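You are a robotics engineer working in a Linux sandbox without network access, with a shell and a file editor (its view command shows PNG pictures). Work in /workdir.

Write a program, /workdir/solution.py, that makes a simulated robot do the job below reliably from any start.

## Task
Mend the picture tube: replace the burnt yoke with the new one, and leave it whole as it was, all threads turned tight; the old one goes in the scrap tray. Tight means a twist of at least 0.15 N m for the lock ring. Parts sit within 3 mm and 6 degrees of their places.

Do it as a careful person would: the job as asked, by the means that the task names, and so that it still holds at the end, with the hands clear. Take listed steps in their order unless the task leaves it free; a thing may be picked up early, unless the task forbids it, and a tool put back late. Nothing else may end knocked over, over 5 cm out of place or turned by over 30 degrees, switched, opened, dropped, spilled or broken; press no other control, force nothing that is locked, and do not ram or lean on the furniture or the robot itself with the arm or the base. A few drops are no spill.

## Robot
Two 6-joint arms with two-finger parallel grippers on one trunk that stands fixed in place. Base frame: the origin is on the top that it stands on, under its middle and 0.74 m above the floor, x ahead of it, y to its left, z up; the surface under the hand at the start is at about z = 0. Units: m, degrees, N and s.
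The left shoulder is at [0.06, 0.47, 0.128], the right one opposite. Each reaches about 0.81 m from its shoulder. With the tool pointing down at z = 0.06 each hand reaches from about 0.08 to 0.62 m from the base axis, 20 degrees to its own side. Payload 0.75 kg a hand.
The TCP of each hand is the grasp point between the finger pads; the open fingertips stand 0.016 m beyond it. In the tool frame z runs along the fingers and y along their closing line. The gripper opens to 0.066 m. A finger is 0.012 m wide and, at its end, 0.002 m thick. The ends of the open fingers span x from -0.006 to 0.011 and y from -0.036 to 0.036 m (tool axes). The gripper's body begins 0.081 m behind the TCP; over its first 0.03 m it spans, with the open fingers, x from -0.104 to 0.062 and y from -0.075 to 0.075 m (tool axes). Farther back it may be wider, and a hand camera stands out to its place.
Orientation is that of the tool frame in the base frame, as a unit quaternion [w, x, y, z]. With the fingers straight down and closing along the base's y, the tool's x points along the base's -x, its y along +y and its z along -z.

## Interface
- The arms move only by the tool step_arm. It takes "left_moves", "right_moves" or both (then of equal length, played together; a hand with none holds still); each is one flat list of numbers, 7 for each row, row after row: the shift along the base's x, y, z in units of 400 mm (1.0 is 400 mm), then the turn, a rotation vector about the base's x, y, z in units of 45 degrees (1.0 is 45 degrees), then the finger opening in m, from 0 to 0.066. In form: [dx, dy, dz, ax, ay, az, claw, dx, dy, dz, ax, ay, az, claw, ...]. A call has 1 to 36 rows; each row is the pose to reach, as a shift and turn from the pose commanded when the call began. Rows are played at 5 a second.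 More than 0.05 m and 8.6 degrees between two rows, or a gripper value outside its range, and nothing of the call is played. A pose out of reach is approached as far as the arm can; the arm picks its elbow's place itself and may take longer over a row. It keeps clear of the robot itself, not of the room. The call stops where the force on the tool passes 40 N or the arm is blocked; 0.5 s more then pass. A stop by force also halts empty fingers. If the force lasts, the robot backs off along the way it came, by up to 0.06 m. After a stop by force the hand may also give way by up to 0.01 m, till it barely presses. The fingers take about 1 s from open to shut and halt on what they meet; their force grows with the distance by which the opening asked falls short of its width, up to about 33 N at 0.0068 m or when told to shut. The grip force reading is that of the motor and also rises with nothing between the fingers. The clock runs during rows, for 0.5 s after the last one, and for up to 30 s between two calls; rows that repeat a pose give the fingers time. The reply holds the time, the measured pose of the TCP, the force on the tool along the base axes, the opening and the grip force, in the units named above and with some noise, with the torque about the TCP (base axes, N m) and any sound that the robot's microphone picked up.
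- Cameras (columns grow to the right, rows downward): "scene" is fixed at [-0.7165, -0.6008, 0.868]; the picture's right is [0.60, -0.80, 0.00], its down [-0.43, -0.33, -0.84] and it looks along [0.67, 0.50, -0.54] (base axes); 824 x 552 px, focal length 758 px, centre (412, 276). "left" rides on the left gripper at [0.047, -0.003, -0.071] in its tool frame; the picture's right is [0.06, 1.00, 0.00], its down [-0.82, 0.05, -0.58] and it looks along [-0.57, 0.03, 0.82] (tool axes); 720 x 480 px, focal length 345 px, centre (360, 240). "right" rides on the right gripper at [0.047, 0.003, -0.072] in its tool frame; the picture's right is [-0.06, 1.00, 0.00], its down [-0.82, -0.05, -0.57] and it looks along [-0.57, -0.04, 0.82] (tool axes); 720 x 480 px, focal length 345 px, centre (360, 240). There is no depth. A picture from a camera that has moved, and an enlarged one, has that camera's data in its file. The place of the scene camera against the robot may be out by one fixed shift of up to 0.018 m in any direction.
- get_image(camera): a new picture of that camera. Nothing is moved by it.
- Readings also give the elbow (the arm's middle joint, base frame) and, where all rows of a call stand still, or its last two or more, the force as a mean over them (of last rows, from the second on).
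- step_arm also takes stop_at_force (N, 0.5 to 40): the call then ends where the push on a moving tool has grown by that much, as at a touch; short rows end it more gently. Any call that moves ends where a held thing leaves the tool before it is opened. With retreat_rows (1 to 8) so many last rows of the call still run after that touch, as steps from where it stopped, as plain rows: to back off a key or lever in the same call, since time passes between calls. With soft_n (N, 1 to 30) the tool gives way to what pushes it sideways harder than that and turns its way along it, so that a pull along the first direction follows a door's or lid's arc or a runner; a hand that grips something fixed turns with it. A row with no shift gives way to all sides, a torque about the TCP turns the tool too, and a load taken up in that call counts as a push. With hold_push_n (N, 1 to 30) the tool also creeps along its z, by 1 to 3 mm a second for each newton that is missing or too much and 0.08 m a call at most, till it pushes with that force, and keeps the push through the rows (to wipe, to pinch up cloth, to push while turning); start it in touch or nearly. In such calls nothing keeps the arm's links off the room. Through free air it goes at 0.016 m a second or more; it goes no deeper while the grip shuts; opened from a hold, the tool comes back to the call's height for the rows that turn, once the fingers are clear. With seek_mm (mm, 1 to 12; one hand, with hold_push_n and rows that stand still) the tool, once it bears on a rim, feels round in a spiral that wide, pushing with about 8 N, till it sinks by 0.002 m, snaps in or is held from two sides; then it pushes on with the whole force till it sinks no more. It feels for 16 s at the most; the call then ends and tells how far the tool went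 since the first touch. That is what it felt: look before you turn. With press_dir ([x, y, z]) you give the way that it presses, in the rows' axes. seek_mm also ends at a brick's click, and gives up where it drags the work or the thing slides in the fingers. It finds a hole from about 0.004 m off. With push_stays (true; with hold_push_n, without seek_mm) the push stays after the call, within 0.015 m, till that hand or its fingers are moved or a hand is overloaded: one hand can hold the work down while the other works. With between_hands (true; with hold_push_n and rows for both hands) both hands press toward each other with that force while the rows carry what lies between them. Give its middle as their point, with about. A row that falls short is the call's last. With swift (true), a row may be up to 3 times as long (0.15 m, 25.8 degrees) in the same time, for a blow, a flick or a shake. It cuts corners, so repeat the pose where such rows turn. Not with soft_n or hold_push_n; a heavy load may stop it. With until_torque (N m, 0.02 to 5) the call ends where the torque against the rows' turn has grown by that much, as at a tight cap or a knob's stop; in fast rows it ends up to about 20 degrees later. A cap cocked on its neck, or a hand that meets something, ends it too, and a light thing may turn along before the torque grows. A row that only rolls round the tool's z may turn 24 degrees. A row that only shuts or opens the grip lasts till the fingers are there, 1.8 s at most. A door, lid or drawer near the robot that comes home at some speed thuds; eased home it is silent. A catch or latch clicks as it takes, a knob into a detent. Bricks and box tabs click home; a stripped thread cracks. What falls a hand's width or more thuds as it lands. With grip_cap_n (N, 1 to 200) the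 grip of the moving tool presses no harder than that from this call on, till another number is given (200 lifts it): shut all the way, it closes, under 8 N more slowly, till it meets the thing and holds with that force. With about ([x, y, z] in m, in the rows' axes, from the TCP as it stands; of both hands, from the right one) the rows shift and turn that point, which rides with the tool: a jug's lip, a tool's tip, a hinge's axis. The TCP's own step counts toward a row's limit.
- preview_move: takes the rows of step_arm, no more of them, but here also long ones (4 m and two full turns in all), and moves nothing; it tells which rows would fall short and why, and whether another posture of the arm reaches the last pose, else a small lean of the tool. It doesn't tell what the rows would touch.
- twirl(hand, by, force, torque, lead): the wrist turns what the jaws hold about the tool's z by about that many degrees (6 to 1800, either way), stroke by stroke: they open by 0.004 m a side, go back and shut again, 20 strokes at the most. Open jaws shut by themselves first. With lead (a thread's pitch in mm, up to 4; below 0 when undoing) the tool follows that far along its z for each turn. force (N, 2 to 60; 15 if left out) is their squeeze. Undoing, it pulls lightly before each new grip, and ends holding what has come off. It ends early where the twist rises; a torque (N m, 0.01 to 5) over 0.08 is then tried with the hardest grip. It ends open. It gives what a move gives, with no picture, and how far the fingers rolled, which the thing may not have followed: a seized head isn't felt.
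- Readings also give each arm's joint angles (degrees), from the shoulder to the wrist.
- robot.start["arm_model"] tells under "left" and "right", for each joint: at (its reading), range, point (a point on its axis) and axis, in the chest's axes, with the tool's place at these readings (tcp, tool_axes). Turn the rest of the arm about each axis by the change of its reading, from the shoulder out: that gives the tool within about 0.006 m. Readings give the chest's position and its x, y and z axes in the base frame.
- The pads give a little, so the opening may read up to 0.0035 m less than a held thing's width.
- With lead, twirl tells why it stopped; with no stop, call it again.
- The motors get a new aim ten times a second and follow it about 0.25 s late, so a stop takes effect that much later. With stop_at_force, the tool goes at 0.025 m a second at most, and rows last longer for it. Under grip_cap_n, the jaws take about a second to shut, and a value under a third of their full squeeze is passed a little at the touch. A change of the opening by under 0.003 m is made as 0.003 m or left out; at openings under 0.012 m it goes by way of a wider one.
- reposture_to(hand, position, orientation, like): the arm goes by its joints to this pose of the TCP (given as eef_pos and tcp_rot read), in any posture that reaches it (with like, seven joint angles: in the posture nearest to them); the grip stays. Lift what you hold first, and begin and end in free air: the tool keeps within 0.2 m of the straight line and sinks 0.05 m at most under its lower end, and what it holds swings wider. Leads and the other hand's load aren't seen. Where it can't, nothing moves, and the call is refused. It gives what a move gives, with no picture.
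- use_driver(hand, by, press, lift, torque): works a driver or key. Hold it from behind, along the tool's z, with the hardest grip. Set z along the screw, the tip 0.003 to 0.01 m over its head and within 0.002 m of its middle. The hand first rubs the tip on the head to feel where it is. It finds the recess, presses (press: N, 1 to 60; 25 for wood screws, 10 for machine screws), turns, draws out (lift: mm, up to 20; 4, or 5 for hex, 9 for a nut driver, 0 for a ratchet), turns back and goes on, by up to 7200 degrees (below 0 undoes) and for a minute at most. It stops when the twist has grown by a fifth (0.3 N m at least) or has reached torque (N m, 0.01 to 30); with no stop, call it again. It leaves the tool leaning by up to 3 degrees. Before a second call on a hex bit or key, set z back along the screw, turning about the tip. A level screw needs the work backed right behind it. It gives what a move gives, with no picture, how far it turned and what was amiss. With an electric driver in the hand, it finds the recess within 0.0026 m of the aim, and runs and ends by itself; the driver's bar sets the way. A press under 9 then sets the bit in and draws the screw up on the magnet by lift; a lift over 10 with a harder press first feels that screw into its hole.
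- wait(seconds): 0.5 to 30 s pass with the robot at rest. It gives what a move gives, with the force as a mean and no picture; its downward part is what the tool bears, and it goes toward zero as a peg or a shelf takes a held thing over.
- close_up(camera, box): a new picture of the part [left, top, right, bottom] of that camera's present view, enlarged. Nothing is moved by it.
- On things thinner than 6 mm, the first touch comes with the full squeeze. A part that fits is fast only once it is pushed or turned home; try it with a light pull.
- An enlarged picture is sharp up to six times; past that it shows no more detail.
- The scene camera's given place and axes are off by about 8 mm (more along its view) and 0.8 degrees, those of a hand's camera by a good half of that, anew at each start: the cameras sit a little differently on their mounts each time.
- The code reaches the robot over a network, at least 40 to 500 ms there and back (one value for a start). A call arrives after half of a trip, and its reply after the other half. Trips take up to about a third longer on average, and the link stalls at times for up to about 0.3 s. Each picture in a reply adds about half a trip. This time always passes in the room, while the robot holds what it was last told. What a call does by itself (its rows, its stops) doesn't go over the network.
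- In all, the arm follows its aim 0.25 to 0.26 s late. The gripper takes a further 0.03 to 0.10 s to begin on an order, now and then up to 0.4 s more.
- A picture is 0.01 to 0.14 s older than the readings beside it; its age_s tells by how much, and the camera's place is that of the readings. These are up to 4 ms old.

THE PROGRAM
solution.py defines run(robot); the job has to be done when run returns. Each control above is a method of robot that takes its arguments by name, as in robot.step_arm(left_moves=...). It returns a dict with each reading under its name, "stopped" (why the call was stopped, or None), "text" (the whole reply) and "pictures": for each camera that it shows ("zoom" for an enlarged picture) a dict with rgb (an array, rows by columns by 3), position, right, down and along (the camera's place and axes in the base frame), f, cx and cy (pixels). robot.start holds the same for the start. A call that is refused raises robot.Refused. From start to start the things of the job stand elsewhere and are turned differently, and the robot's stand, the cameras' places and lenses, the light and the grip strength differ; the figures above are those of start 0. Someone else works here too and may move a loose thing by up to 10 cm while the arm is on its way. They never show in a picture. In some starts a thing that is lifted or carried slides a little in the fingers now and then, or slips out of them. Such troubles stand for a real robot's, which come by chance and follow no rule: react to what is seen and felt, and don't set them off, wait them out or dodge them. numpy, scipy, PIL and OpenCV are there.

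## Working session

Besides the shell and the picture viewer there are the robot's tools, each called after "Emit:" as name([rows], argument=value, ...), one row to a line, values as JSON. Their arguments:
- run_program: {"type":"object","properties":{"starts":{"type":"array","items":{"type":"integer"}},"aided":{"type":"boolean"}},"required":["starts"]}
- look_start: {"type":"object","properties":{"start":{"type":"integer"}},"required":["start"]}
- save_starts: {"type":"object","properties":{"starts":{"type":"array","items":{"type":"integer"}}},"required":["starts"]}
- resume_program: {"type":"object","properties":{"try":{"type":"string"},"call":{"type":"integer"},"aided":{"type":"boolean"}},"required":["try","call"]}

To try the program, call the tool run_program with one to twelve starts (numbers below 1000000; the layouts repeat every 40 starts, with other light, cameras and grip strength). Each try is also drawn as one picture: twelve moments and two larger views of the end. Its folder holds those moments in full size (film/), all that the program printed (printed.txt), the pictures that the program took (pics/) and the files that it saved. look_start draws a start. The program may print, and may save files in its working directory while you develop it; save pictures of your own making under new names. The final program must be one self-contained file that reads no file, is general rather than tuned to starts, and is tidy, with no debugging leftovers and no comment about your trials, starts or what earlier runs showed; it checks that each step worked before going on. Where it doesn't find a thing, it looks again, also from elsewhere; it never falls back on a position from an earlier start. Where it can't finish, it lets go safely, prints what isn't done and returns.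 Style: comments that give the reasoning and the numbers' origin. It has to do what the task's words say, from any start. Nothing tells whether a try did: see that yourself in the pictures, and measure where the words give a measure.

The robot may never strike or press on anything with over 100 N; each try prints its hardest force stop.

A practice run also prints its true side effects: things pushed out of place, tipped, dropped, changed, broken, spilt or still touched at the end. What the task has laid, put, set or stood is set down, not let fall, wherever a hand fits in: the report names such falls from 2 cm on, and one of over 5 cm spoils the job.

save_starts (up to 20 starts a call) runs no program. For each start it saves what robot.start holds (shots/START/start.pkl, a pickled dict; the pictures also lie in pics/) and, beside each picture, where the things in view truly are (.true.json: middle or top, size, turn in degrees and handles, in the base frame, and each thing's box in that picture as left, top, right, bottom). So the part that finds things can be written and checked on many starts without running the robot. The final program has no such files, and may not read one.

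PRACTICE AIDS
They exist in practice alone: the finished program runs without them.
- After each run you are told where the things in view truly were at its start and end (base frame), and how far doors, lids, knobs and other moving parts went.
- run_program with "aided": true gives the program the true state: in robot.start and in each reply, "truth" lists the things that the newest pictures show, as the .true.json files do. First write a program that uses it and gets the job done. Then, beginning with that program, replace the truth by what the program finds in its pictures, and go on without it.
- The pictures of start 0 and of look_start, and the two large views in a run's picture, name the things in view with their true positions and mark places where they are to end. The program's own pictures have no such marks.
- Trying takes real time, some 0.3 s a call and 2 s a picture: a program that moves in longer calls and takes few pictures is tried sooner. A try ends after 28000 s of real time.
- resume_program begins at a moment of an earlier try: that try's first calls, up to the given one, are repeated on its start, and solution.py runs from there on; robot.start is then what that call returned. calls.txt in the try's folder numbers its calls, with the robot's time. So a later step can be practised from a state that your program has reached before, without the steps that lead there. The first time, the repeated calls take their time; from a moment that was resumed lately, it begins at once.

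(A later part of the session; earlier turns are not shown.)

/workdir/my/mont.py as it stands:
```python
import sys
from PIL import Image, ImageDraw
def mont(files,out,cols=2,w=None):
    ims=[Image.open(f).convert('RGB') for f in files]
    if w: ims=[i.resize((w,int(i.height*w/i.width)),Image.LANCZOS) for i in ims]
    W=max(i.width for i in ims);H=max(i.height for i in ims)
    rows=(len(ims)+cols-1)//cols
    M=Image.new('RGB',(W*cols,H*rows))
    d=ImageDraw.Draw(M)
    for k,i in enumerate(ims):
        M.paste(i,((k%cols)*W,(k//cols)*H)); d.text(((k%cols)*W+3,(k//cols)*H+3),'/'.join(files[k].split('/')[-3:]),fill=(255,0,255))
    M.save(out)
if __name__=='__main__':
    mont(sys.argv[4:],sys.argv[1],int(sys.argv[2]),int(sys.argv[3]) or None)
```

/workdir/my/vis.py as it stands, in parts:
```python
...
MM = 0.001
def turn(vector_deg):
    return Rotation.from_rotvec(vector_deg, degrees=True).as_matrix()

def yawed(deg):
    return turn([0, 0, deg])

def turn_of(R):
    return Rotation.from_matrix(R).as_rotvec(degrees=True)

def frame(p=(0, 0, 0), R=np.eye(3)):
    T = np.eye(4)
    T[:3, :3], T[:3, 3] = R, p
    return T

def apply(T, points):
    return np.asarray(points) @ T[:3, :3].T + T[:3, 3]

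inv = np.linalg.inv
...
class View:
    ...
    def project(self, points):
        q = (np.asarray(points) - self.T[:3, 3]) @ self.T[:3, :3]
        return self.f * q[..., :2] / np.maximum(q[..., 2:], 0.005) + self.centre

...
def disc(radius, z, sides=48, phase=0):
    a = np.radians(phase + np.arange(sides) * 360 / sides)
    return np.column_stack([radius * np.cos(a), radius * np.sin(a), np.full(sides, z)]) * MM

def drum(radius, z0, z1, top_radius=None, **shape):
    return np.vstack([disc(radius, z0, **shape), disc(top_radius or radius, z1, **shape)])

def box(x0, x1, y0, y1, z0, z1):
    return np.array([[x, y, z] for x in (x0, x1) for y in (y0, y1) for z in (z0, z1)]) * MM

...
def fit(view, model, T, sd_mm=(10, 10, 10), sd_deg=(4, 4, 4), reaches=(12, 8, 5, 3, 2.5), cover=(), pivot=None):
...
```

```bash
cd /workdir; cat > my/lib1.py <<'EOF'

import pickle
np.set_printoptions(precision=1,suppress=True,linewidth=200)
LOG=open('log.txt','w'); PICS=[]
def log(*x): print(*x,file=LOG,flush=True)
DOWN=np.diag([-1.,1,-1])
def mount(h):
    s=1 if h=='right' else -1
    R=np.array([[-0.0599*s,-0.8164,-0.5743],[0.9982,-0.0491*s,-0.0342*s],[0,-0.5754,0.8179]])
    return frame([.0475,.0028*s,-.0712],Rotation.from_matrix(R).as_matrix())
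def both(points,w):
    P=np.array(points,float)
    return [(P+[0,w*500,0])*[1,s,1]*MM for s in (-1,1)]
TIP=[[8.15,0,15.8],[8.15,1.5,15.8],[-1.8,0,15.8],[14.2,15.1,-14.55],[-12.6,2.9,-14.55]]
ROOT=[[14.2,15.1,-14.55],[-12.6,2.9,-14.55],[12.2,13,-11.5],[-11.6,2.9,-11.5],[-12.6,2.9,-25],[14.2,15.1,-25]]
FINGER=[[8.2,0,16],[8.2,2,16],[-1.8,0,16],[17,22,-30],[-22,4,-45],[20,3,-30],[20,40,-50],[-20,30,-50]]
def rounded(a,b,n,z,k=64):
    t=np.arange(k)*2*np.pi/k+np.pi/k; c,s=np.cos(t),np.sin(t); r=(np.abs(c)**n+np.abs(s)**n)**(-1/n)
    return np.column_stack([a*r*c,b*r*s,np.full(k,z)])*MM
STAND=[(box(-100,100,-85.2,85.2,0,10),'wood')]+[(apply(frame([sx*.075,sy*.061,0],yawed(45*sx*sy)),box(-12,12,-7,7,10,40)),None) for sx in (-1,1) for sy in (-1,1)]+[(np.vstack([rounded(71.25,56.2,5.26,42),disc(30,85)]),'dark')]
def up(m,z): return [(p+[0,0,z*MM],t) for p,t in m]
BOARD=[(drum(13,0,11),None),(box(-23,23,-23,23,11.4,13),'green'),(box(-5.8,5.8,-21.9,-16.3,13,16.2),'yellow'),(box(-13,13,-11,15,23.9,24),'light')]
BURNT=[(drum(28,0,4),None),(drum(21,0,38),None),(box(-10,10,-25.4,-20.7,20,35.5),'yellow')]
def RING(c): return [(box(-25,25,-3.5,3.5,2,6),None),(drum(19.2,0,8),c)]
LOCK=[(drum(17.6,0,12,sides=12),'light')]
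class Hand:
    def __init__(s,robot,side):
        s.robot=robot; s.side=side; s.shift=np.eye(4); s.read(robot.start); s.claw=0.066 if s.width>0.06 else 0.0
    def read(s,r):
        s.r=r; h=s.side; q=r[h+'_tcp_rot']
        s.T=frame(r[h+'_eef_pos'],Rotation.from_quat([*q[1:],q[0]]).as_matrix()); s.F=np.array(r[h+'_force']); s.M=np.array(r[h+'_torque'])
        s.width=r[h+'_gripper_width']; s.q=np.array(r[h+'_joint angles']); return r
    def state(s,ref=None):
        T=s.T if ref is None else inv(ref)@s.T
        return 'p %s rot %s F %s M %s w %.1f g %.1f t %.0f %s'%(T[:3,3]*1e3,turn_of(T[:3,:3]@DOWN),s.F,np.round(s.M,2).tolist(),s.width*1e3,s.r[s.side+'_grip_force'],s.r['t'],s.r['stopped'] or '')+' '.join(l for l in s.r['text'].split('\n') if not l.startswith(('left','right','chest','t:')))
    def rel(s,d=(0,0,0),w=(0,0,0),claw=None,v=0.03,vr=7.5,hold=1,**kw):
        d=np.array(d,float); w=np.array(w,float)
        if claw is not None: s.claw=min(claw,0.066)
        n=int(max(1,np.ceil(np.linalg.norm(d)/v),np.ceil(np.linalg.norm(w)/vr)))
        rows=[]
        for k in list(range(1,n+1))+[n]*hold:
            rows+=list(d*k/n/0.4)+list(w*k/n/45)+[s.claw]
        return s.read(s.robot.step_arm(**{s.side+'_moves':[float(x) for x in rows]},**kw))
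    def err(s,T): return T[:3,3]-s.T[:3,3],turn_of(T[:3,:3]@s.T[:3,:3].T)
    def go(s,T,n=1,tol=0.8,**kw):
        for i in range(n):
            d,w=s.err(T)
            if i and np.linalg.norm(d)<tol*MM and np.linalg.norm(w)<0.6: break
            s.rel(d,w,**kw)
        d,w=s.err(T); log('  go',i,'err',d*1e3,w)
    def look(s,tag='',box=None,at=None,half=0.04):
        if at is not None:
            v=View(dict(s.lastpic),s.shift); v.T=s.T@mount(s.side)@s.shift
            u=v.project(at); h=half*v.f/np.linalg.norm(at-v.T[:3,3]); h=min(h,240)
            u=np.clip(u,[1.5*h,h],[720-1.5*h,480-h]); box=[int(u[0]-1.5*h),int(u[1]-h),int(u[0]+1.5*h),int(u[1]+h)]
        r=s.robot.get_image(camera=s.side) if box is None else s.robot.close_up(camera=s.side,box=box)
        pic=list(r['pictures'].values())[0]
        if box is None: s.lastpic=pic
        v=View(pic,s.shift); v.tool=View(pic).T@inv(mount(s.side)); v.cover=[apply(v.tool,c) for c in both(FINGER,s.width)]
        PICS.append(dict(tag=tag,pic=pic,shift=s.shift,side=s.side,T=s.T,w=s.width,q=s.q,truth=r.get('truth'))); s.truth=r.get('truth')
        return v
    def calibrate(s):
        v=s.look('cal'); v.T=mount(s.side); m=[(p,'dark') for p in both(TIP,s.width)]; best=None
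        for dx in (-6,0,6):
            for dy in (-5,0,5):
                T=frame([dx*MM,dy*MM,0])
                T,q,_=fit(v,m,T,5,0.4,(25,15,8),cover=[apply(T,b) for b in both(ROOT,s.width)])
                T,q,_=fit(v,m,T,5,0.4,(4,2.5),cover=[apply(T,b) for b in both(ROOT,s.width)])
                if best is None or q>best[1]: best=T,q
        T=best[0]; s.shift=inv(mount(s.side))@inv(T)@mount(s.side); log('cal',T[:3,3]*1e3,turn_of(T[:3,:3]),best[1])
def tool_at(ref,x,y,tip,yaw):
    return ref@frame(np.array([x,y,tip+16])*MM,yawed(yaw)@DOWN)
def scene_zoom(robot,P,half,tag=''):
    v=View(robot.scene); u=v.project(np.array(P)); h=half*v.f/np.linalg.norm(P-v.T[:3,3])
    r=robot.close_up(camera='scene',box=[max(0,int(u[0]-1.5*h)),max(0,int(u[1]-h)),min(824,int(u[0]+1.5*h)),min(552,int(u[1]+h))])
    PICS.append(dict(tag=tag,pic=r['pictures']['zoom'],truth=r.get('truth'),side='scene'))
    return r.get('truth')
def tr(truth,*names):
    return [(t['name'],t['centre'],t['yaw'],t['tilt']) for t in truth or [] if any(n in t['name'] for n in names)]
def run(robot):
    try: main(robot)
    finally: pickle.dump(PICS,open('L.pkl','wb'))
EOF
cat > my/e1.py <<'EOF'
def main(robot):
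    robot.scene=robot.start['pictures']['scene']
    a=Hand(robot,'right'); a.calibrate()
    tube=frame([.17,-.1,0],yawed(-90))
    stack=STAND+up(BURNT,85)+up(RING('red'),129)+up(RING('green'),137)+up(RING('blue'),145)+up(LOCK,153)
    a.go(tool_at(tube,0,-30,270,90)); v=a.look('tube')
    E=frame(v.tool[:3,3]); tube=E@frame(R=turn([-.5,-1.5,-2.8]))@inv(E)@tube
    tube,q,_=fit(v,stack+up(BOARD,174),tube,10,3,(16,12,8,5,3,2.5),cover=v.cover); log(q,tube[:3,3]*1e3)
    a.go(tool_at(tube,0,-2,212,90),n=2,claw=0.04); v=a.look('tube')
    tube,q,_=fit(v,stack+up(BOARD,174),tube,3,1,(8,5,3,2.5),cover=v.cover); log(q,tube[:3,3]*1e3)
    # camera on the yellow side: tool x = tube -Y; finger middle 2.5 mm to +x
    G=tool_at(tube,0,4,189,90); 
    a.go(tool_at(tube,0,4,203,90),n=3,v=0.005); a.go(G,n=5,v=0.005); log(a.state(tube))
    a.rel(claw=0,hold=0); log('shut',a.state(tube)); a.look('shut'); scene_zoom(robot,[.17,-.1,.19],0.04)
    zax=tube[:3,2]
    for i in range(14):
        a.rel(zax*0.004,v=0.002); log('pull',a.state(tube))
        if (inv(tube)@a.T)[2,3]>0.235: break
    v=a.look('pulled'); log(tr(a.truth,'board')); scene_zoom(robot,[.17,-.1,.20],0.04)
    log('tube',tube.tolist()); log('shift',a.shift.tolist())
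    a.go(tool_at(tube,0,4,240,90))
    a.go(tool_at(tube,0,60,240,90))
    scene_zoom(robot,[.17,-.1,.175],0.025)
    a.go(tool_at(tube,200,100,240,90))
    a.go(tool_at(tube,330,100,40,90),n=2); v=a.look('down'); log(a.state(),tr(a.truth,'board'))
EOF
cat my/vis.py my/lib1.py my/e1.py > solution.py
```

```text
(no output)
```

Emit:
run_program(starts=[0], aided=true)

```text
start 0: the program ran to its end; ended at 42 s after 34 calls; force stops 0; side effects: pt board is still touched; picture: runs/009_start0/film.png
truly, at the start (base frame, m): new yoke middle [0.143, -0.3, 0.022], turned 108.0 degrees; red magnet ring middle [0.17, -0.1, 0.133], turned -90.0 degrees; green magnet ring middle [0.17, -0.1, 0.141], turned -90.0 degrees; blue magnet ring middle [0.17, -0.1, 0.149], turned -90.0 degrees; lock ring middle [0.17, -0.1, 0.159], turned -90.0 degrees; neck board middle [0.17, -0.1, 0.186], turned -90.0 degrees; burnt yoke middle [0.17, -0.1, 0.107], turned -90.0 degrees; scrap top [0.09, 0.23, 0.004], turned -90.0 degrees; leaflet middle [0.423, -0.032, 0.133], turned -105.0 degrees; green peg middle [0.37, 0.24, 0.008], turned -169.0 degrees; wire reel middle [0.585, 0.42, 0.015], turned -86.0 degrees
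truly, at the end (base frame, m): new yoke middle [0.143, -0.3, 0.022], turned 108.0 degrees; red magnet ring middle [0.17, -0.1, 0.133], turned -90.0 degrees; green magnet ring middle [0.17, -0.1, 0.141], turned -90.0 degrees; blue magnet ring middle [0.17, -0.1, 0.149], turned -90.0 degrees; lock ring middle [0.17, -0.1, 0.159], turned -90.0 degrees; neck board middle [0.254, -0.435, 0.04], turned -90.0 degrees; burnt yoke middle [0.17, -0.1, 0.107], turned -90.0 degrees; scrap top [0.09, 0.23, 0.004], turned -90.0 degrees; parts carton middle [0.585, -0.5, 0.03], turned -88.0 degrees; green peg middle [0.37, 0.24, 0.008], turned -169.0 degrees; leaflet middle [0.423, -0.032, 0.133], turned -105.0 degrees; wire reel middle [0.585, 0.42, 0.015], turned -86.0 degrees
```

```bash
cd /workdir; R=$(ls -d runs/* | tail -1); cat $R/log.txt | tr -s ' '; ls $R/pics/*.png | xargs -n1 basename | tr '\n' ' '; tail -3 $R/calls.txt
```

```text
cal [ 0.2 -1.9 0.5] [ 0.1 0. -0.2] 0.9903846153846154
 go 0 err [1.1 4.7 0.4] [0.8 0.1 0. ]
0.9387755102040817 [ 178.5 -103.9 -0.8]
 go 1 err [-0.2 -1.9 0.2] [-0.2 0.3 0.2]
0.9723926380368099 [ 177. -102. -1.2]
 go 2 err [-1.3 -0.6 1.7] [ 0. -0.2 -0.2]
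 go 4 err [-0.2 -0.9 0.7] [ 0. -0.1 0.1]
p [ -0.9 4.1 204.3] rot [-0.1 0. 89.9] F [-0.4 -2.3 -3.5] M [0.09, 0.05, 0.0] w 40.0 g 0.0 t 17 
shut p [ -0.7 4.2 204.5] rot [-0.1 0.1 89.9] F [ 0. -0.7 0.5] M [0.08, -0.13, -0.02] w 26.8 g 33.0 t 19 
pull p [ -0.8 4.3 209.1] rot [-0.1 0.2 89.9] F [-1.8 -4.9 -5.6] M [0.05, -0.09, 0.02] w 26.8 g 32.6 t 21 heard: pop
pull p [ -1.4 4.7 212.4] rot [ 0.1 0.4 89.9] F [-0.6 -2.9 -3.1] M [0.21, -0.01, 0.0] w 26.8 g 33.5 t 22 
pull p [ -2.1 4.8 217.5] rot [ 0.3 0.4 89.9] F [-1.3 -2.8 -3.2] M [0.21, -0.07, -0.03] w 26.8 g 32.5 t 24 
pull p [ -1. 4.7 220.8] rot [ 0. 0.3 89.9] F [-1. -2.4 -4.3] M [0.18, 0.0, 0.0] w 26.8 g 32.5 t 26 
pull p [ -2. 5.2 227. ] rot [ 0.4 0.5 89.9] F [-0.6 -4.2 -3.5] M [0.15, -0.03, 0.0] w 26.8 g 33.2 t 27 
pull p [ -1.8 5.2 230.7] rot [ 0.5 0.6 89.9] F [-0.6 -3.5 -3.4] M [0.24, -0.04, -0.03] w 26.8 g 32.9 t 29 
pull p [ -1.6 5.3 234.4] rot [ 0.4 0.5 89.9] F [-1.2 -3.2 -4.2] M [0.19, -0.03, 0.01] w 26.8 g 33.3 t 30 
pull p [ -1.5 5.3 238.8] rot [ 0.4 0.5 89.8] F [-0.6 -3. -3.7] M [0.18, -0.03, -0.01] w 26.8 g 32.9 t 32 
[('neck board', [0.171, -0.099, 0.221], -90.0, 0)]
tube [[-0.05081352964723912, 0.998402340040957, -0.024713409427489095, 0.17702128081159937], [-0.9986457633938755, -0.05051819307423719, 0.01243187129831753, -0.10197728551924817], [0.011163532606347658, 0.02531164888456796, 0.9996172747459358, -0.0012413709554774865], [0.0, 0.0, 0.0, 1.0]]
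shift [[0.9999928438345075, -0.0037806360455891388, -0.00013809730273131124, 0.0018748851845258865], [0.00378068116712457, 0.9999927994231813, 0.0003279507613391435, 0.0003348704328249195], [0.00013685644588159253, -0.0003284705163406042, 0.9999999366887145, -0.0003142296806039613], [0.0, 0.0, 0.0, 1.0]]
 go 0 err [-0.8 0.2 -1.7] [-0.6 0.1 0.1]
 go 0 err [ 3. 0.2 -4.2] [-0.3 0.2 0.1]
 go 0 err [-4.5 -3.2 0.7] [ 0.2 -0.3 -0. ]
 go 1 err [-0.6 0.5 0.7] [-0.4 0.2 -0.2]
p [ 259.3 -436.4 60.3] rot [-0.2 -1.6 -2.7] F [1.3 0.4 2.5] M [0.0, 0.2, 0.02] w 26.8 g 33.5 t 41 [('neck board', [0.254, -0.435, 0.04], -90.0, 1)]
000_left.png 000_right.png 000_scene.png 001_right.png 003_right.png 007_right.png 019_right.png 020_zoom.png 031_right.png 032_zoom.png 036_zoom.png 041_right.png 32 40.1 s step_arm
33 41.2 s step_arm
34 41.4 s get_image
```

```bash
cd /workdir; R=$(ls -d runs/* | tail -1)/pics; python3 my/mont.py my/a.png 3 600 $R/{019_right,020_zoom,031_right,032_zoom,036_zoom,041_right}.png
```

```text
(no output)
```

View /workdir/my/a.png

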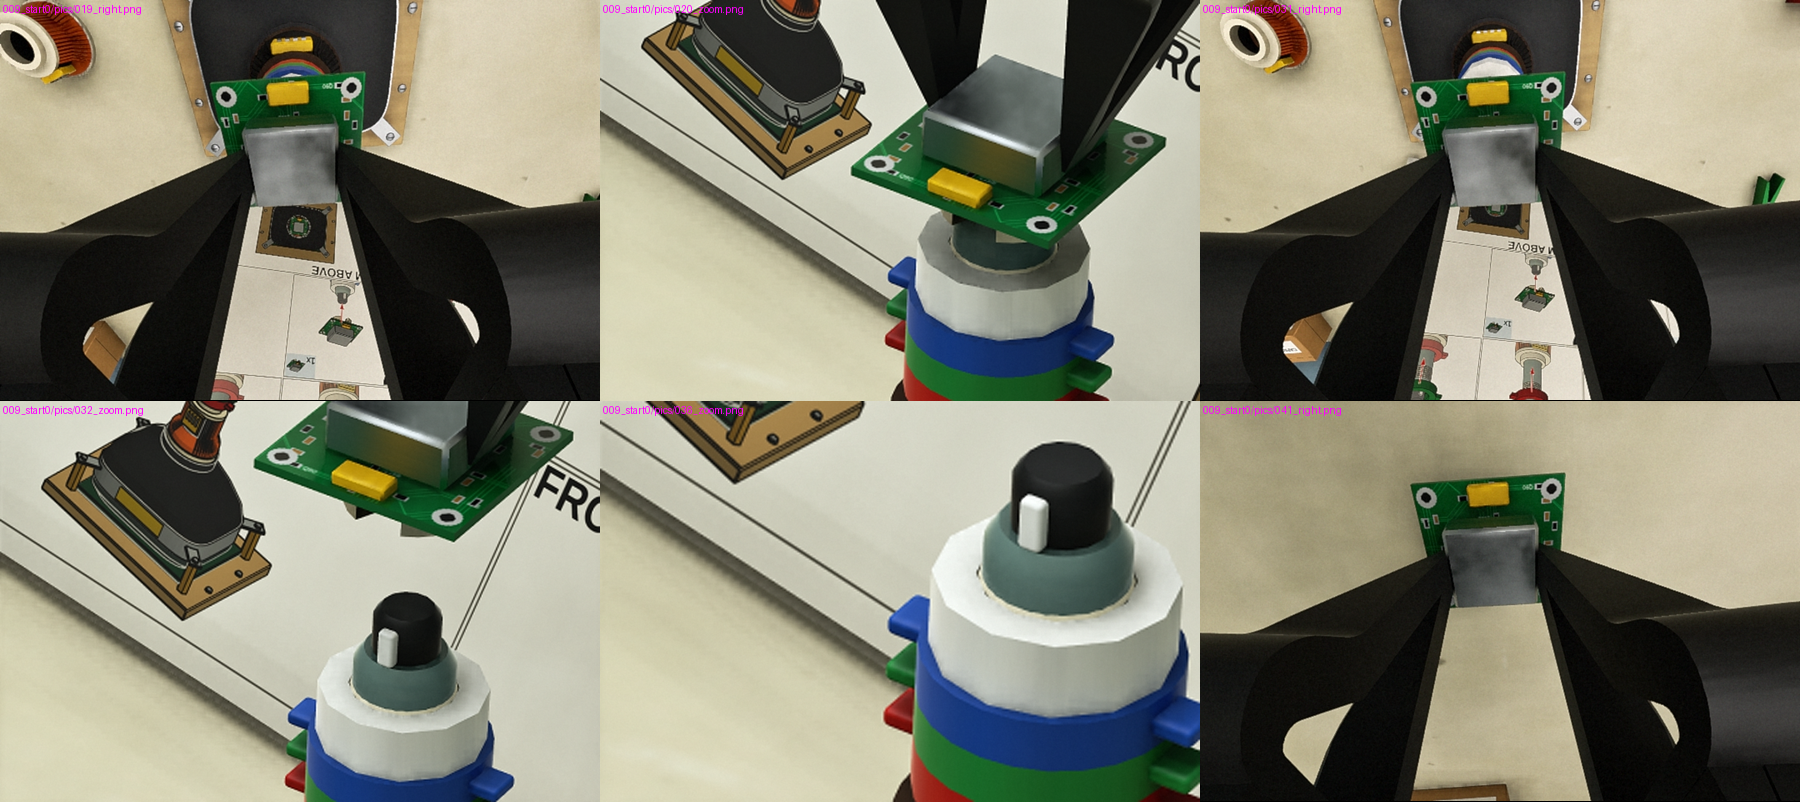

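```bash
cd /workdir; cat > my/res0.py <<'EOF'
import pickle
def resume(robot,claw=0.0):
    robot.start=robot.wait(seconds=0.5)
    robot.scene=list(robot.get_image(camera='scene')['pictures'].values())[0]
    a=Hand(robot,'right'); a.claw=claw
    a.shift=np.array([[0.9999928438345075, -0.0037806360455891388, -0.00013809730273131124, 0.0018748851845258865], [0.00378068116712457, 0.9999927994231813, 0.0003279507613391435, 0.0003348704328249195], [0.00013685644588159253, -0.0003284705163406042, 0.9999999366887145, -0.0003142296806039613], [0.0, 0.0, 0.0, 1.0]])
    tube=np.array([[-0.05081352964723912, 0.998402340040957, -0.024713409427489095, 0.17702128081159937], [-0.9986457633938755, -0.05051819307423719, 0.01243187129831753, -0.10197728551924817], [0.011163532606347658, 0.02531164888456796, 0.9996172747459358, -0.0012413709554774865], [0.0, 0.0, 0.0, 1.0]])
    return a,tube
EOF
cat > my/e2.py <<'EOF'
def main(robot):
    a,tube=resume(robot)
    a.rel([0,0,-0.02],v=0.005); log(a.state())
    for i in range(5):
        a.rel([0,0,-0.003],v=0.003); log(a.state())
    a.rel(claw=0.045,hold=0); log(a.state()); a.rel([0,0,0.04]); a.look('board on table'); log(tr(a.truth,'board'))
    a.go(tool_at(tube,250,50,240,90))
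    a.go(tool_at(tube,0,-60,230,90),claw=0.05); a.look('neck'); a.look('neckz',at=apply(tube,[0,0,.16]),half=0.035)
    a.go(tool_at(tube,0,-20,200,90),n=2); a.look('neck'); a.look('neckz',at=apply(tube,[0,0,.16]),half=0.035)
    a.go(tool_at(tube,0,0,195,135),n=2); a.look('neck'); 
    a.go(tool_at(tube,0,0,170,90),n=3,v=0.005); a.go(tool_at(tube,0,0,156,90),n=5,v=0.005); log(a.state(tube))
    a.rel(claw=0,hold=0); log('shut',a.state(tube)); a.look('shut'); scene_zoom(robot,[.17,-.1,.16],0.04)
    for i in range(8):
        a.rel(w=tube[:3,2]*(5 if i<2 else 20),vr=5); log('turn',a.state(tube))
        if i%2: a.look('turned'); log(tr(a.truth,'ring'))
    r=a.read(robot.twirl(hand='right',by=-360,lead=-1.5)); log(a.state(tube)); a.look('tw'); log(tr(a.truth,'ring'))
    scene_zoom(robot,[.17,-.1,.16],0.04)
EOF
cat my/vis.py my/lib1.py my/res0.py my/e2.py > solution.py
```

```text
(no output)
```

Emit:
resume_program(try="runs/009_start0", call=34, aided=true)

```text
start 0: the program ran to its end; ended at 140 s after 48 calls; force stops 0; side effects: none; picture: runs/010_start0/film.png
truly, at the start (base frame, m): new yoke middle [0.143, -0.3, 0.022], turned 108.0 degrees; red magnet ring middle [0.17, -0.1, 0.133], turned -90.0 degrees; green magnet ring middle [0.17, -0.1, 0.141], turned -90.0 degrees; blue magnet ring middle [0.17, -0.1, 0.149], turned -90.0 degrees; lock ring middle [0.17, -0.1, 0.159], turned -90.0 degrees; neck board middle [0.17, -0.1, 0.186], turned -90.0 degrees; burnt yoke middle [0.17, -0.1, 0.107], turned -90.0 degrees; scrap top [0.09, 0.23, 0.004], turned -90.0 degrees; leaflet middle [0.423, -0.032, 0.133], turned -105.0 degrees; green peg middle [0.37, 0.24, 0.008], turned -169.0 degrees; wire reel middle [0.585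, 0.42, 0.015], turned -86.0 degrees
truly, at the end (base frame, m): new yoke middle [0.143, -0.3, 0.022], turned 108.0 degrees; red magnet ring middle [0.17, -0.1, 0.133], turned -90.0 degrees; green magnet ring middle [0.17, -0.1, 0.141], turned -90.0 degrees; blue magnet ring middle [0.17, -0.1, 0.149], turned -88.0 degrees; lock ring middle [0.17, -0.1, 0.161], turned 39.0 degrees; burnt yoke middle [0.17, -0.1, 0.107], turned -90.0 degrees; scrap top [0.09, 0.23, 0.004], turned -90.0 degrees; leaflet middle [0.423, -0.032, 0.133], turned -105.0 degrees; scrap tray middle [0.09, 0.23, 0.015], turned -90.0 degrees; green peg middle [0.37, 0.24, 0.008], turned -169.0 degrees; wire reel middle [0.585, 0.42, 0.015], turned -86.0 degrees
```

```bash
cd /workdir; R=$(ls -d runs/* | tail -1); cat $R/log.txt | tr -s ' '; ls $R/pics/*.png | xargs -n1 basename | tr '\n' ' '; tail -3 $R/calls.txt
```

```text
p [ 258.2 -437.5 40.6] rot [-0.1 -1.6 -2.7] F [0.2 0.9 2.7] M [0.0, 0.18, -0.05] w 26.8 g 33.1 t 45 
p [ 258.3 -437.5 37.3] rot [-0.1 -1.7 -2.7] F [0.1 0.7 3.6] M [-0.03, 0.19, -0.01] w 26.8 g 32.7 t 46 
p [ 259.1 -437.6 34.5] rot [-0.1 -1.6 -2.7] F [0. 0.5 2.3] M [0.0, 0.2, -0.05] w 26.8 g 33.3 t 47 
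p [ 258.8 -437.4 31.7] rot [-0.1 -1.7 -2.7] F [-0.3 0. 10.3] M [-0.06, 0.37, -0.05] w 26.8 g 32.9 t 48 
p [ 259.3 -437.4 31.2] rot [-0.2 -1.9 -2.9] F [-5.3 -1.8 21.4] M [-0.23, 0.49, -0.03] w 26.8 g 33.4 t 49 
p [ 259.6 -437.2 30.9] rot [-0.2 -1.9 -2.9] F [-10. -0.2 32.3] M [-0.06, 0.51, -0.01] w 26.8 g 32.9 t 51 
p [ 259.7 -436.9 31.2] rot [-0.1 -1.9 -2.7] F [-0.7 0.4 0.1] M [0.01, -0.08, 0.03] w 44.8 g 0.1 t 53 
[('neck board', [0.255, -0.436, 0.012], -91.0, 0)]
 go 0 err [-2.7 -0.4 -3.3] [ 0.2 1. -0. ]
 go 0 err [-4. 1.9 1.5] [0.3 0.6 0.2]
 go 1 err [ 0.2 -0.1 0.5] [-0.2 -0.2 0.1]
 go 1 err [-1.3 0. 0.4] [ 0.3 -0. 0.2]
 go 2 err [ 0.2 -0.4 1.9] [ 0. -0.3 0.1]
 go 4 err [-0.3 0.2 1.1] [ 0.2 -0.1 0.1]
p [ 0.1 0.3 170.9] rot [-0.2 -0.1 89.9] F [-1.6 -5.6 -2.7] M [0.14, -0.12, 0.0] w 49.8 g 0.0 t 78 
shut p [ -0.5 0.3 170.8] rot [-0.1 -0.1 89.8] F [-0.1 -4. 0.7] M [0.55, -0.1, 0.07] w 32.9 g 32.7 t 80 
turn p [ -0.7 0.2 170.8] rot [-0.1 -0. 93.8] F [-1.3 -0.3 0.4] M [0.37, -0.11, -0.11] w 32.9 g 32.4 t 82 
turn p [ -0.9 0.2 170.8] rot [ 0.1 -0.1 99.7] F [ 0.7 -0.3 0.3] M [-0.01, -0.03, -0.08] w 32.9 g 32.8 t 83 
[('red magnet ring', [0.17, -0.1, 0.133], -90.0, 0), ('green magnet ring', [0.17, -0.1, 0.141], -90.0, 0), ('blue magnet ring', [0.17, -0.1, 0.149], -90.0, 0), ('lock ring', [0.17, -0.1, 0.159], -80.0, 0)]
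turn p [ -1.6 0.2 171. ] rot [ 0.1 0.2 119.7] F [-0.8 -1.1 0.6] M [0.16, -0.31, -0.02] w 32.9 g 33.0 t 86 
turn p [ -2. -0.4 170.9] rot [ 0.2 0.6 139.9] F [-1.8 -2.1 0.2] M [-0.02, -0.51, -0.03] w 32.9 g 32.9 t 87 
[('red magnet ring', [0.17, -0.1, 0.133], -90.0, 0), ('green magnet ring', [0.17, -0.1, 0.141], -90.0, 0), ('blue magnet ring', [0.17, -0.1, 0.149], -88.0, 0), ('lock ring', [0.17, -0.1, 0.159], -40.0, 0)]
turn p [ -2.6 -1.1 171.2] rot [ 0.1 0.8 159.8] F [-2.5 -3.5 1.6] M [0.14, -0.56, -0.06] w 32.9 g 33.0 t 90 
turn p [ -2.8 -1.8 171.1] rot [ 0.2 -1.2 -179.8] F [-2.8 -1.5 0.8] M [0.15, -0.65, -0.04] w 32.9 g 33.7 t 92 
[('red magnet ring', [0.17, -0.1, 0.133], -90.0, 0), ('green magnet ring', [0.17, -0.1, 0.141], -90.0, 0), ('blue magnet ring', [0.17, -0.1, 0.149], -88.0, 0), ('lock ring', [0.17, -0.1, 0.159], 0.0, 0)]
turn p [ -2.4 -2.4 171.2] rot [ 0.2 -1.3 -159.8] F [-2.5 -1.6 0. ] M [0.39, -0.54, -0.04] w 33.0 g 32.9 t 94 
turn p [ -2.2 -3.1 171.5] rot [ 0.5 -1.7 -140.2] F [-3.5 -3. 2.6] M [0.48, -0.4, -0.02] w 32.9 g 33.1 t 96 
[('red magnet ring', [0.17, -0.1, 0.133], -90.0, 0), ('green magnet ring', [0.17, -0.1, 0.141], -90.0, 0), ('blue magnet ring', [0.17, -0.1, 0.149], -88.0, 0), ('lock ring', [0.17, -0.1, 0.159], 40.0, 0)]
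p [ -1.2 -1.7 174.4] rot [ 1.2 -2. -140.8] F [ 0.2 -1.9 -0.2] M [0.07, 0.06, 0.0] w 66.0 g 0.0 t 139 fingers rolled: -360.0 strokes: 4
[('red magnet ring', [0.17, -0.1, 0.133], -90.0, 0), ('green magnet ring', [0.17, -0.1, 0.141], -90.0, 0), ('blue magnet ring', [0.17, -0.1, 0.149], -88.0, 0), ('lock ring', [0.17, -0.1, 0.161], 39.0, 0)]
042_right.png 044_scene.png 055_right.png 059_right.png 060_zoom.png 063_right.png 064_zoom.png 068_right.png 080_right.png 081_zoom.png 084_right.png 088_right.png 092_right.png 095_right.png 098_right.png 099_zoom.png 80 138.8 s twirl
81 139.0 s get_image
82 139.4 s close_up
```

```bash
cd /workdir; cat >> my/res0.py <<'EOF'
E0=turn([0.55,1.4,2.9])
def at0(x,y,tip,yaw):
    # start 0 only: tube frame -> read pose
    T=tool_at(frame([.17,-.1,0],yawed(-90)),x,y,tip,yaw)
    return frame(T[:3,3]-np.array([-1,-0.7,1.5])*MM,E0.T@T[:3,:3])
REF=frame(np.array([.171,-.0993,-.0015]),yawed(-90))
EOF
cat > my/e3.py <<'EOF'
def main(robot):
    a,tube=resume(robot,0.05)
    a.go(at0(0,0,158,180),n=4,v=0.005); log(a.state(REF))
    for i in range(6):
        r=a.read(robot.twirl(hand='right',by=-360,lead=-1.5,force=20)); log(a.state(REF)); a.look('tw'); log(tr(a.truth,'lock','blue'))
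        if a.width<0.04: break
    scene_zoom(robot,[.17,-.1,.16],0.04)
EOF
cat my/vis.py my/lib1.py my/res0.py my/e3.py > solution.py
```

```text
(no output)
```

Emit:
resume_program(try="runs/010_start0", call=82, aided=true)

```text
start 0: the program ran to its end; ended at 378 s after 14 calls; force stops 0; side effects: none; picture: runs/011_start0/film.png
truly, at the start (base frame, m): new yoke middle [0.143, -0.3, 0.022], turned 108.0 degrees; red magnet ring middle [0.17, -0.1, 0.133], turned -90.0 degrees; green magnet ring middle [0.17, -0.1, 0.141], turned -90.0 degrees; blue magnet ring middle [0.17, -0.1, 0.149], turned -90.0 degrees; lock ring middle [0.17, -0.1, 0.159], turned -90.0 degrees; neck board middle [0.17, -0.1, 0.186], turned -90.0 degrees; burnt yoke middle [0.17, -0.1, 0.107], turned -90.0 degrees; scrap top [0.09, 0.23, 0.004], turned -90.0 degrees; leaflet middle [0.423, -0.032, 0.133], turned -105.0 degrees; green peg middle [0.37, 0.24, 0.008], turned -169.0 degrees; wire reel middle [0.585, 0.42, 0.015], turned -86.0 degrees
truly, at the end (base frame, m): new yoke middle [0.143, -0.3, 0.022], turned 108.0 degrees; red magnet ring middle [0.17, -0.1, 0.133], turned -90.0 degrees; green magnet ring middle [0.17, -0.1, 0.141], turned -90.0 degrees; blue magnet ring middle [0.17, -0.1, 0.149], turned -88.0 degrees; lock ring middle [0.17, -0.1, 0.163], turned -54.0 degrees; burnt yoke middle [0.17, -0.1, 0.107], turned -90.0 degrees; scrap top [0.09, 0.23, 0.004], turned -90.0 degrees; leaflet middle [0.423, -0.032, 0.133], turned -105.0 degrees; scrap tray middle [0.09, 0.23, 0.015], turned -90.0 degrees; green peg middle [0.37, 0.24, 0.008], turned -169.0 degrees; wire reel middle [0.585, 0.42, 0.015], turned -86.0 degrees
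```

```bash
cd /workdir; cat > my/last.sh <<'EOF'
cd /workdir; R=$(ls -d runs/* | tail -1); echo $R; cat $R/log.txt | tr -s ' '; ls $R/pics/*.png | xargs -n1 basename | sed 's/.png//' | tr '\n' ' '; tail -1 $R/calls.txt; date
EOF
bash my/last.sh
```

```text
runs/011_start0
 go 3 err [-0.1 0.2 -0.6] [ 0. -0. 0.2]
p [ 0.2 0.1 174.6] rot [ -0.9 -2.1 176.9] F [1.4 6.6 0.9] M [-0.16, -0.05, 0.0] w 50.0 g 0.0 t 146 
p [ 0.1 0.6 174.8] rot [ 1.4 0.5 -64.8] F [-0.3 -1.1 -0.3] M [0.02, 0.03, -0.03] w 65.6 g 0.0 t 213 fingers rolled: -360.0 strokes: 6
[('blue magnet ring', [0.17, -0.1, 0.149], -88.0, 0), ('lock ring', [0.17, -0.1, 0.162], 34.0, 0)]
p [ 0.9 -0.6 177.3] rot [ 1.3 -0.1 -51.5] F [2. 3.2 2.6] M [-0.17, -0.01, -0.04] w 65.8 g 0.0 t 262 fingers rolled: -360.0 strokes: 3
[('blue magnet ring', [0.17, -0.1, 0.149], -88.0, 0), ('lock ring', [0.17, -0.1, 0.163], 33.0, 0)]
p [ -0.9 0.6 183.2] rot [ 1.4 0.1 -47.3] F [0.2 0.7 0.5] M [0.0, 0.06, -0.01] w 66.0 g 0.0 t 302 fingers rolled: -360.0 strokes: 3
[('blue magnet ring', [0.17, -0.1, 0.149], -88.0, 0), ('lock ring', [0.17, -0.1, 0.163], 46.0, 0)]
p [ -1.9 -1.2 191.6] rot [ -0.1 -2.8 174.3] F [-2.7 -2.8 0. ] M [0.14, -0.18, 0.02] w 15.7 g 20.5 t 377 the grip shut on nothingfingers rolled: -240.0 strokes: 4 stopped: the grip shut on nothing
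[('blue magnet ring', [0.17, -0.1, 0.149], -88.0, 0), ('lock ring', [0.17, -0.1, 0.163], -54.0, 0)]
101_zoom 103_scene 109_right 112_right 115_right 118_right 119_zoom 96 377.5 s close_up
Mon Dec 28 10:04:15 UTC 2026
```

```bash
cd /workdir; R=runs/011_start0/pics; python3 my/mont.py my/a.png 3 600 runs/010_start0/pics/{060_zoom,064_zoom,080_right,081_zoom}.png $R/{115_right,119_zoom}.png
```

```text
(no output)
```

View /workdir/my/a.png

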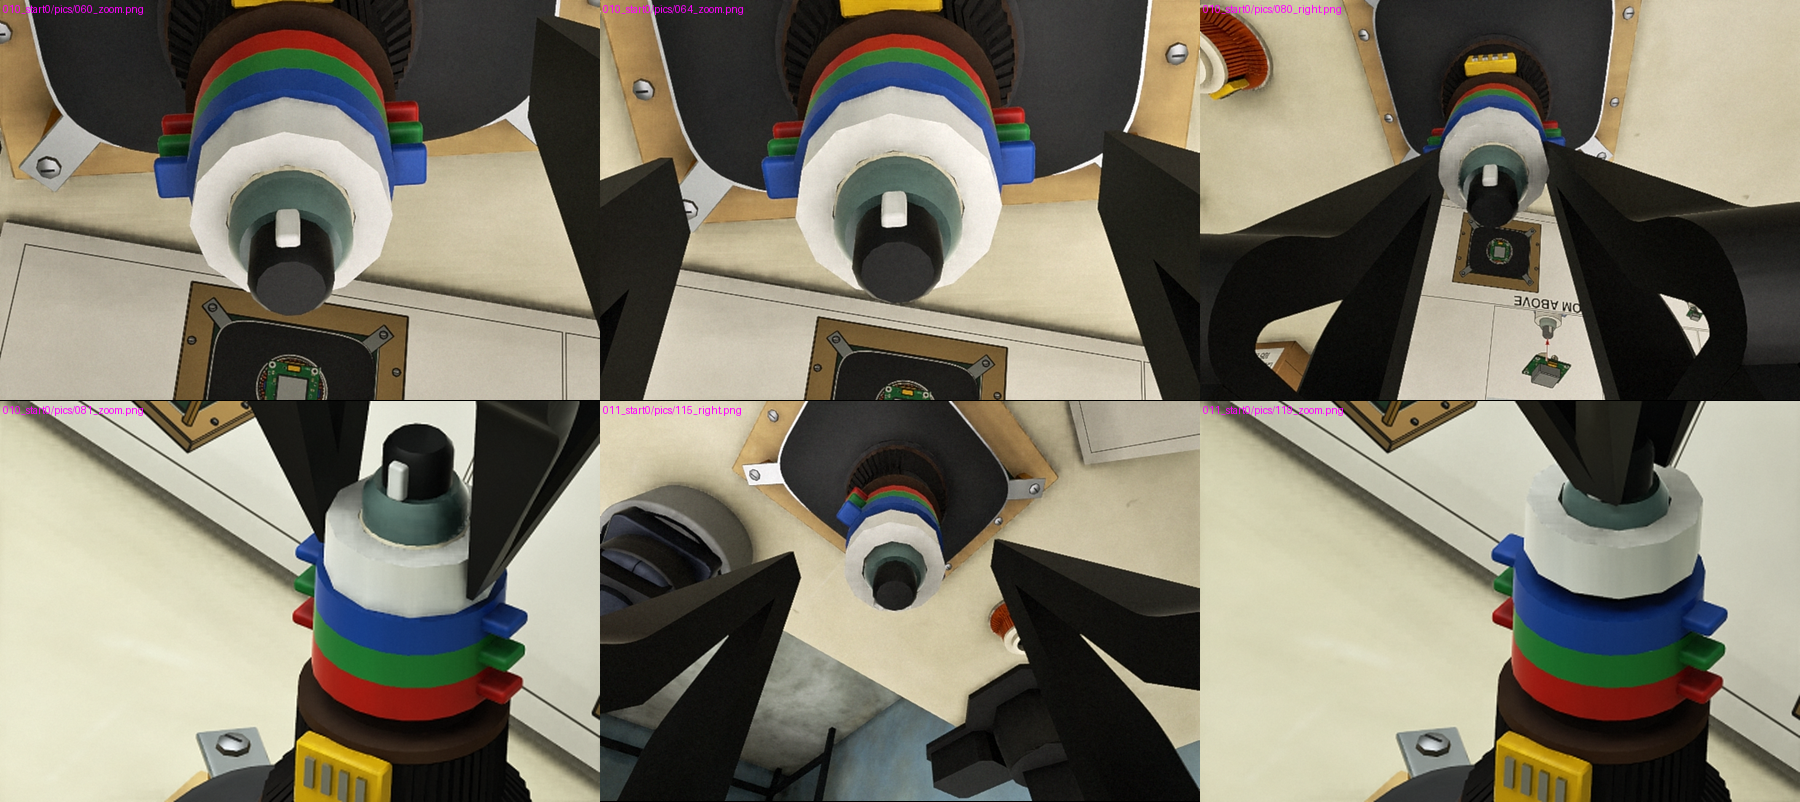

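```bash
cd /workdir; cat >> my/res0.py <<'EOF'
def spin(a,deg,rise=0,step=20,**kw):
    z=a.T[:3,2]; n=int(np.ceil(abs(deg)/step)); rows=[]
    for k in list(range(1,n+1))+[n]:
        rows+=list(-z*rise*MM*k/n/0.4)+list(-z*deg*k/n/45)+[a.claw]
    return a.read(a.robot.step_arm(**{a.side+'_moves':[float(x) for x in rows]},**kw))
def trz(a,*n): return [(t['name'][:5],t['centre'],t['foot_top_z'],t['yaw'],t['tilt']) for t in a.truth or [] if any(k in t['name'] for k in n)]
EOF
cat > my/e3.py <<'EOF'
def main(robot):
    a,tube=resume(robot,0.05)
    a.rel(claw=0.046,hold=0)
    log(a.q)
    spin(a,-210); log(a.q,a.state(REF))
    z=158
    for i in range(8):
        a.go(at0(0,0,z,10),n=4,v=0.005); log(a.q[-1],a.state(REF))
        a.rel(claw=0,hold=0); log('shut',a.state(REF))
        spin(a,270,1.0); log('turned',a.q[-1],a.state(REF))
        z0=a.T[2,3]
        a.rel([0,0,0.007],v=0.004); log('pull',a.state(REF)); a.look('tw'); log(trz(a,'lock','blue'))
        if a.T[2,3]-z0>0.0035: break
        a.rel([0,0,-0.007],v=0.004)
        a.rel(claw=0.046,hold=0); spin(a,-270); z+=1
    scene_zoom(robot,[.17,-.1,.16],0.04)
EOF
cat my/vis.py my/lib1.py my/res0.py my/e3.py > solution.py
```

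```text
(no output)
```

Emit:
resume_program(try="runs/010_start0", call=82, aided=true)

```text
start 0: the program ran to its end; ended at 235 s after 60 calls; force stops 0; side effects: pt lock is still touched; picture: runs/012_start0/film.png
truly, at the start (base frame, m): new yoke middle [0.143, -0.3, 0.022], turned 108.0 degrees; red magnet ring middle [0.17, -0.1, 0.133], turned -90.0 degrees; green magnet ring middle [0.17, -0.1, 0.141], turned -90.0 degrees; blue magnet ring middle [0.17, -0.1, 0.149], turned -90.0 degrees; lock ring middle [0.17, -0.1, 0.159], turned -90.0 degrees; neck board middle [0.17, -0.1, 0.186], turned -90.0 degrees; burnt yoke middle [0.17, -0.1, 0.107], turned -90.0 degrees; scrap top [0.09, 0.23, 0.004], turned -90.0 degrees; leaflet middle [0.423, -0.032, 0.133], turned -105.0 degrees; green peg middle [0.37, 0.24, 0.008], turned -169.0 degrees; wire reel middle [0.585, 0.42, 0.015], turned -86.0 degrees
truly, at the end (base frame, m): new yoke middle [0.143, -0.3, 0.022], turned 108.0 degrees; red magnet ring middle [0.17, -0.1, 0.133], turned -90.0 degrees; green magnet ring middle [0.17, -0.1, 0.141], turned -90.0 degrees; blue magnet ring middle [0.17, -0.1, 0.149], turned -88.0 degrees; lock ring middle [0.171, -0.1, 0.173], turned 159.0 degrees; burnt yoke middle [0.17, -0.1, 0.107], turned -90.0 degrees; scrap top [0.09, 0.23, 0.004], turned -90.0 degrees; leaflet middle [0.423, -0.032, 0.133], turned -105.0 degrees; scrap tray middle [0.09, 0.23, 0.015], turned -90.0 degrees; green peg middle [0.37, 0.24, 0.008], turned -169.0 degrees; wire reel middle [0.585, 0.42, 0.015], turned -86.0 degrees
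```

```bash
bash /workdir/my/last.sh
```

```text
runs/012_start0
[ 73.8 7.4 0. 91.3 -0.8 83.2 -52.4]
[ 73.7 8.2 0. 89.9 -0.5 85.4 157.3] p [ 0.1 -1.1 176.3] rot [-0.8 -3.6 6.4] F [-1.7 -2.1 0.2] M [-0.1, 0.0, 0.06] w 46.0 g 0.0 t 146 
 go 3 err [0.7 0. 0.3] [ 0.1 0. -0.1]
157.2 p [ 0. -0.7 173.7] rot [ 1.4 -0.7 7.2] F [1.9 7. 2.2] M [-0.17, -0.04, 0.0] w 46.0 g 0.0 t 149 
shut p [ -0.1 -0.4 173.8] rot [ 1.5 -0.6 7.1] F [3.3 6.2 0.5] M [-0.28, 0.13, 0.0] w 32.8 g 33.4 t 150 
turned -110.7 p [ -0.5 -0.1 175.8] rot [ 5. 0.2 -83.3] F [3.7 8. 2.9] M [-0.2, 0.03, -0.06] w 33.0 g 32.7 t 154 
pull p [ -0.5 -0.2 175.9] rot [ 5. 0.2 -83.3] F [ 4.5 4.2 -19.7] M [0.46, -0.03, 0.0] w 32.9 g 33.0 t 155 
[('blue ', [0.17, -0.1, 0.149], [0.145, 0.153], -88.0, 0), ('lock ', [0.17, -0.1, 0.162], [0.156, 0.168], -51.0, 0)]
 go 3 err [-0.1 0.6 0. ] [-0.1 -0.1 -0.1]
157.0 p [ 0.6 0.1 175. ] rot [ 1.2 -0.6 7.2] F [ 0.6 2.6 -1.8] M [-0.01, 0.05, -0.07] w 45.9 g 0.1 t 166 
shut p [ 0.5 0.1 175.2] rot [ 1.2 -0.6 7.2] F [0.4 4. 0.3] M [-0.17, -0.01, 0.01] w 32.8 g 33.5 t 168 
turned -111.5 p [ -0.7 -0.2 177.2] rot [ 4.6 -1.2 -83.2] F [-0.2 5.5 0.6] M [-0.16, 0.08, -0.06] w 33.0 g 32.9 t 172 
pull p [ -0.8 -0.3 177.3] rot [ 4.6 -1.4 -83.1] F [ -1.7 -0.6 -24.9] M [0.55, 0.0, -0.02] w 33.0 g 32.8 t 173 
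[('blue ', [0.17, -0.1, 0.149], [0.145, 0.153], -88.0, 0), ('lock ', [0.17, -0.1, 0.163], [0.157, 0.169], -141.0, 0)]
 go 3 err [-0.7 0. 0.2] [-0.2 0.1 0.2]
157.3 p [ 0. 0.7 175.8] rot [ 1.5 -0.5 6.9] F [2.6 6.3 2. ] M [-0.15, 0.07, -0.01] w 46.0 g 0.0 t 183 
shut p [ 0. -0.2 175.7] rot [ 1.5 -0.6 6.9] F [2.1 6.4 0.4] M [-0.14, -0.02, 0.0] w 32.8 g 33.1 t 184 
turned -110.8 p [ -0.4 -0.5 177. ] rot [ 4.6 -0. -83.4] F [2. 7.5 1.4] M [-0.13, 0.08, -0.05] w 32.8 g 33.5 t 188 
pull p [ -0.2 -0.5 180. ] rot [ 4.6 -0.2 -83.1] F [ 0.6 1.8 -4.1] M [0.27, -0.01, -0.02] w 32.8 g 33.1 t 189 
[('blue ', [0.17, -0.1, 0.149], [0.145, 0.153], -88.0, 0), ('lock ', [0.17, -0.101, 0.168], [0.16, 0.175], 129.0, 3)]
 go 2 err [-0.2 0.2 0.6] [ 0.1 0. -0. ]
157.1 p [ 0.2 0.2 176.4] rot [ 1.4 -0.7 7.1] F [1.6 5.1 1.3] M [-0.15, -0.02, -0.05] w 45.8 g 0.0 t 198 
shut p [ 0.2 -0.2 176.3] rot [ 1.1 -0.6 7.2] F [0.7 7. 1.2] M [-0.21, -0.28, 0.0] w 32.8 g 33.0 t 199 
turned -111.6 p [ -0.5 -1.4 178.9] rot [ 4.3 -0.5 -82.8] F [0.3 8.2 0.9] M [-0.09, 0.03, -0.03] w 32.8 g 32.3 t 203 
pull p [ 0. -1.4 181.5] rot [ 4.3 -0.8 -82.7] F [-1.5 1.4 -4.8] M [0.22, -0.05, -0.03] w 32.8 g 33.0 t 204 
[('blue ', [0.17, -0.1, 0.149], [0.145, 0.153], -88.0, 0), ('lock ', [0.17, -0.101, 0.167], [0.16, 0.174], -20.0, 3)]
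 go 1 err [ 0.2 -0.4 0.5] [ 0.1 -0.4 0.2]
157.2 p [ -0.4 -0.2 177.5] rot [ 0.9 -0.7 6.9] F [1.7 6.7 2.3] M [-0.17, 0.01, 0.03] w 45.8 g 0.0 t 212 
shut p [ -0.3 -0.1 177.5] rot [ 0.9 -0.7 6.9] F [1.3 7. 0.2] M [-0.14, 0.13, 0.0] w 32.8 g 32.9 t 213 
turned -111.1 p [ -0.7 0.6 180.7] rot [ 4.3 -0.6 -83.7] F [1.5 6. 2. ] M [-0.15, 0.1, -0.01] w 32.8 g 33.3 t 217 
pull p [ -0.1 0.2 181.4] rot [ 4.4 -0.7 -83.4] F [ 0.9 3.2 -4.7] M [0.29, -0.01, 0.0] w 32.8 g 33.5 t 218 
[('blue ', [0.17, -0.1, 0.149], [0.145, 0.153], -88.0, 0), ('lock ', [0.17, -0.101, 0.167], [0.16, 0.175], -111.0, 3)]
 go 3 err [0.2 0.4 0.4] [-0.1 -0.3 0.2]
157.1 p [ 0.4 -0.2 178.6] rot [ 1.1 -0.6 6.9] F [-0.6 0.3 -3.6] M [0.2, -0.08, -0.03] w 45.8 g 0.1 t 228 
shut p [ 0.2 0.1 179.2] rot [ 1.1 -0.5 7.3] F [-0.3 0.5 0.3] M [0.14, -0.03, 0.0] w 32.8 g 32.9 t 229 
turned -111.5 p [ -1.1 -0.3 184.9] rot [ 4.4 -0.4 -83. ] F [2. 6.7 1.2] M [-0.18, 0.09, -0.06] w 32.8 g 32.8 t 233 
pull p [ -1. -0.3 188.4] rot [ 4.6 -0.5 -82.7] F [-0.7 0.3 -4.5] M [0.18, -0.01, -0.01] w 32.8 g 33.2 t 234 
[('blue ', [0.17, -0.1, 0.149], [0.145, 0.153], -88.0, 0), ('lock ', [0.171, -0.1, 0.173], [0.165, 0.18], 159.0, 3)]
102_zoom 104_scene 114_right 127_right 139_right 149_right 158_right 169_right 170_zoom 142 235.0 s close_up
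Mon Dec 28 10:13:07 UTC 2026
```

```bash
cd /workdir; cat > my/e4.py <<'EOF'
def main(robot):
    a,tube=resume(robot,0.0)
    a.go(at0(0,0,175,-80),v=0.004); log(a.state(REF))
    a.go(at0(0,0,185,-80),v=0.004); a.go(at0(0,0,200,-80),v=0.004,n=2); a.look('held'); log(trz(a,'lock'))
    a.go(at0(0,-50,225,-80),n=2); a.look('held')
    scene_zoom(robot,[.17,-.1,.165],0.025)
    def tilt(): return np.degrees(a.T[:2,2])
    # free-air precession test
    log('tilt',tilt(),a.q)
    for d in (-90,-90,-90,90,90,90):
        spin(a,d); log('tilt',tilt(),a.q,a.M)
    a.go(at0(0,0,200,-80),n=4); a.look('held'); log(trz(a,'lock'))
    for z in range(196,158,-3):
        a.go(at0(0,0,z,-80),v=0.004); log(z,a.state(REF))
        if a.F[2]>9: break
    a.look('held'); log(trz(a,'lock'))
    for i in range(8):
        for k in range(3):
            spin(a,-90,-0.3,until_torque=0.12); log('turn',a.q[-1],a.state(REF))
            if a.r['stopped']: break
        a.look('held'); log(trz(a,'lock','blue'))
        if a.r['stopped']: break
        a.rel(claw=0.046,hold=0); spin(a,270)
        z=[t['foot_top_z'][0] for t in a.truth if t['name']=='lock ring'][0]*1e3
        a.go(at0(0,0,z+4,-80),n=4,v=0.004); a.rel(claw=0,hold=0); a.rel([0,0,-0.001])
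EOF
cat my/vis.py my/lib1.py my/res0.py my/e4.py > solution.py
```

```text
(no output)
```

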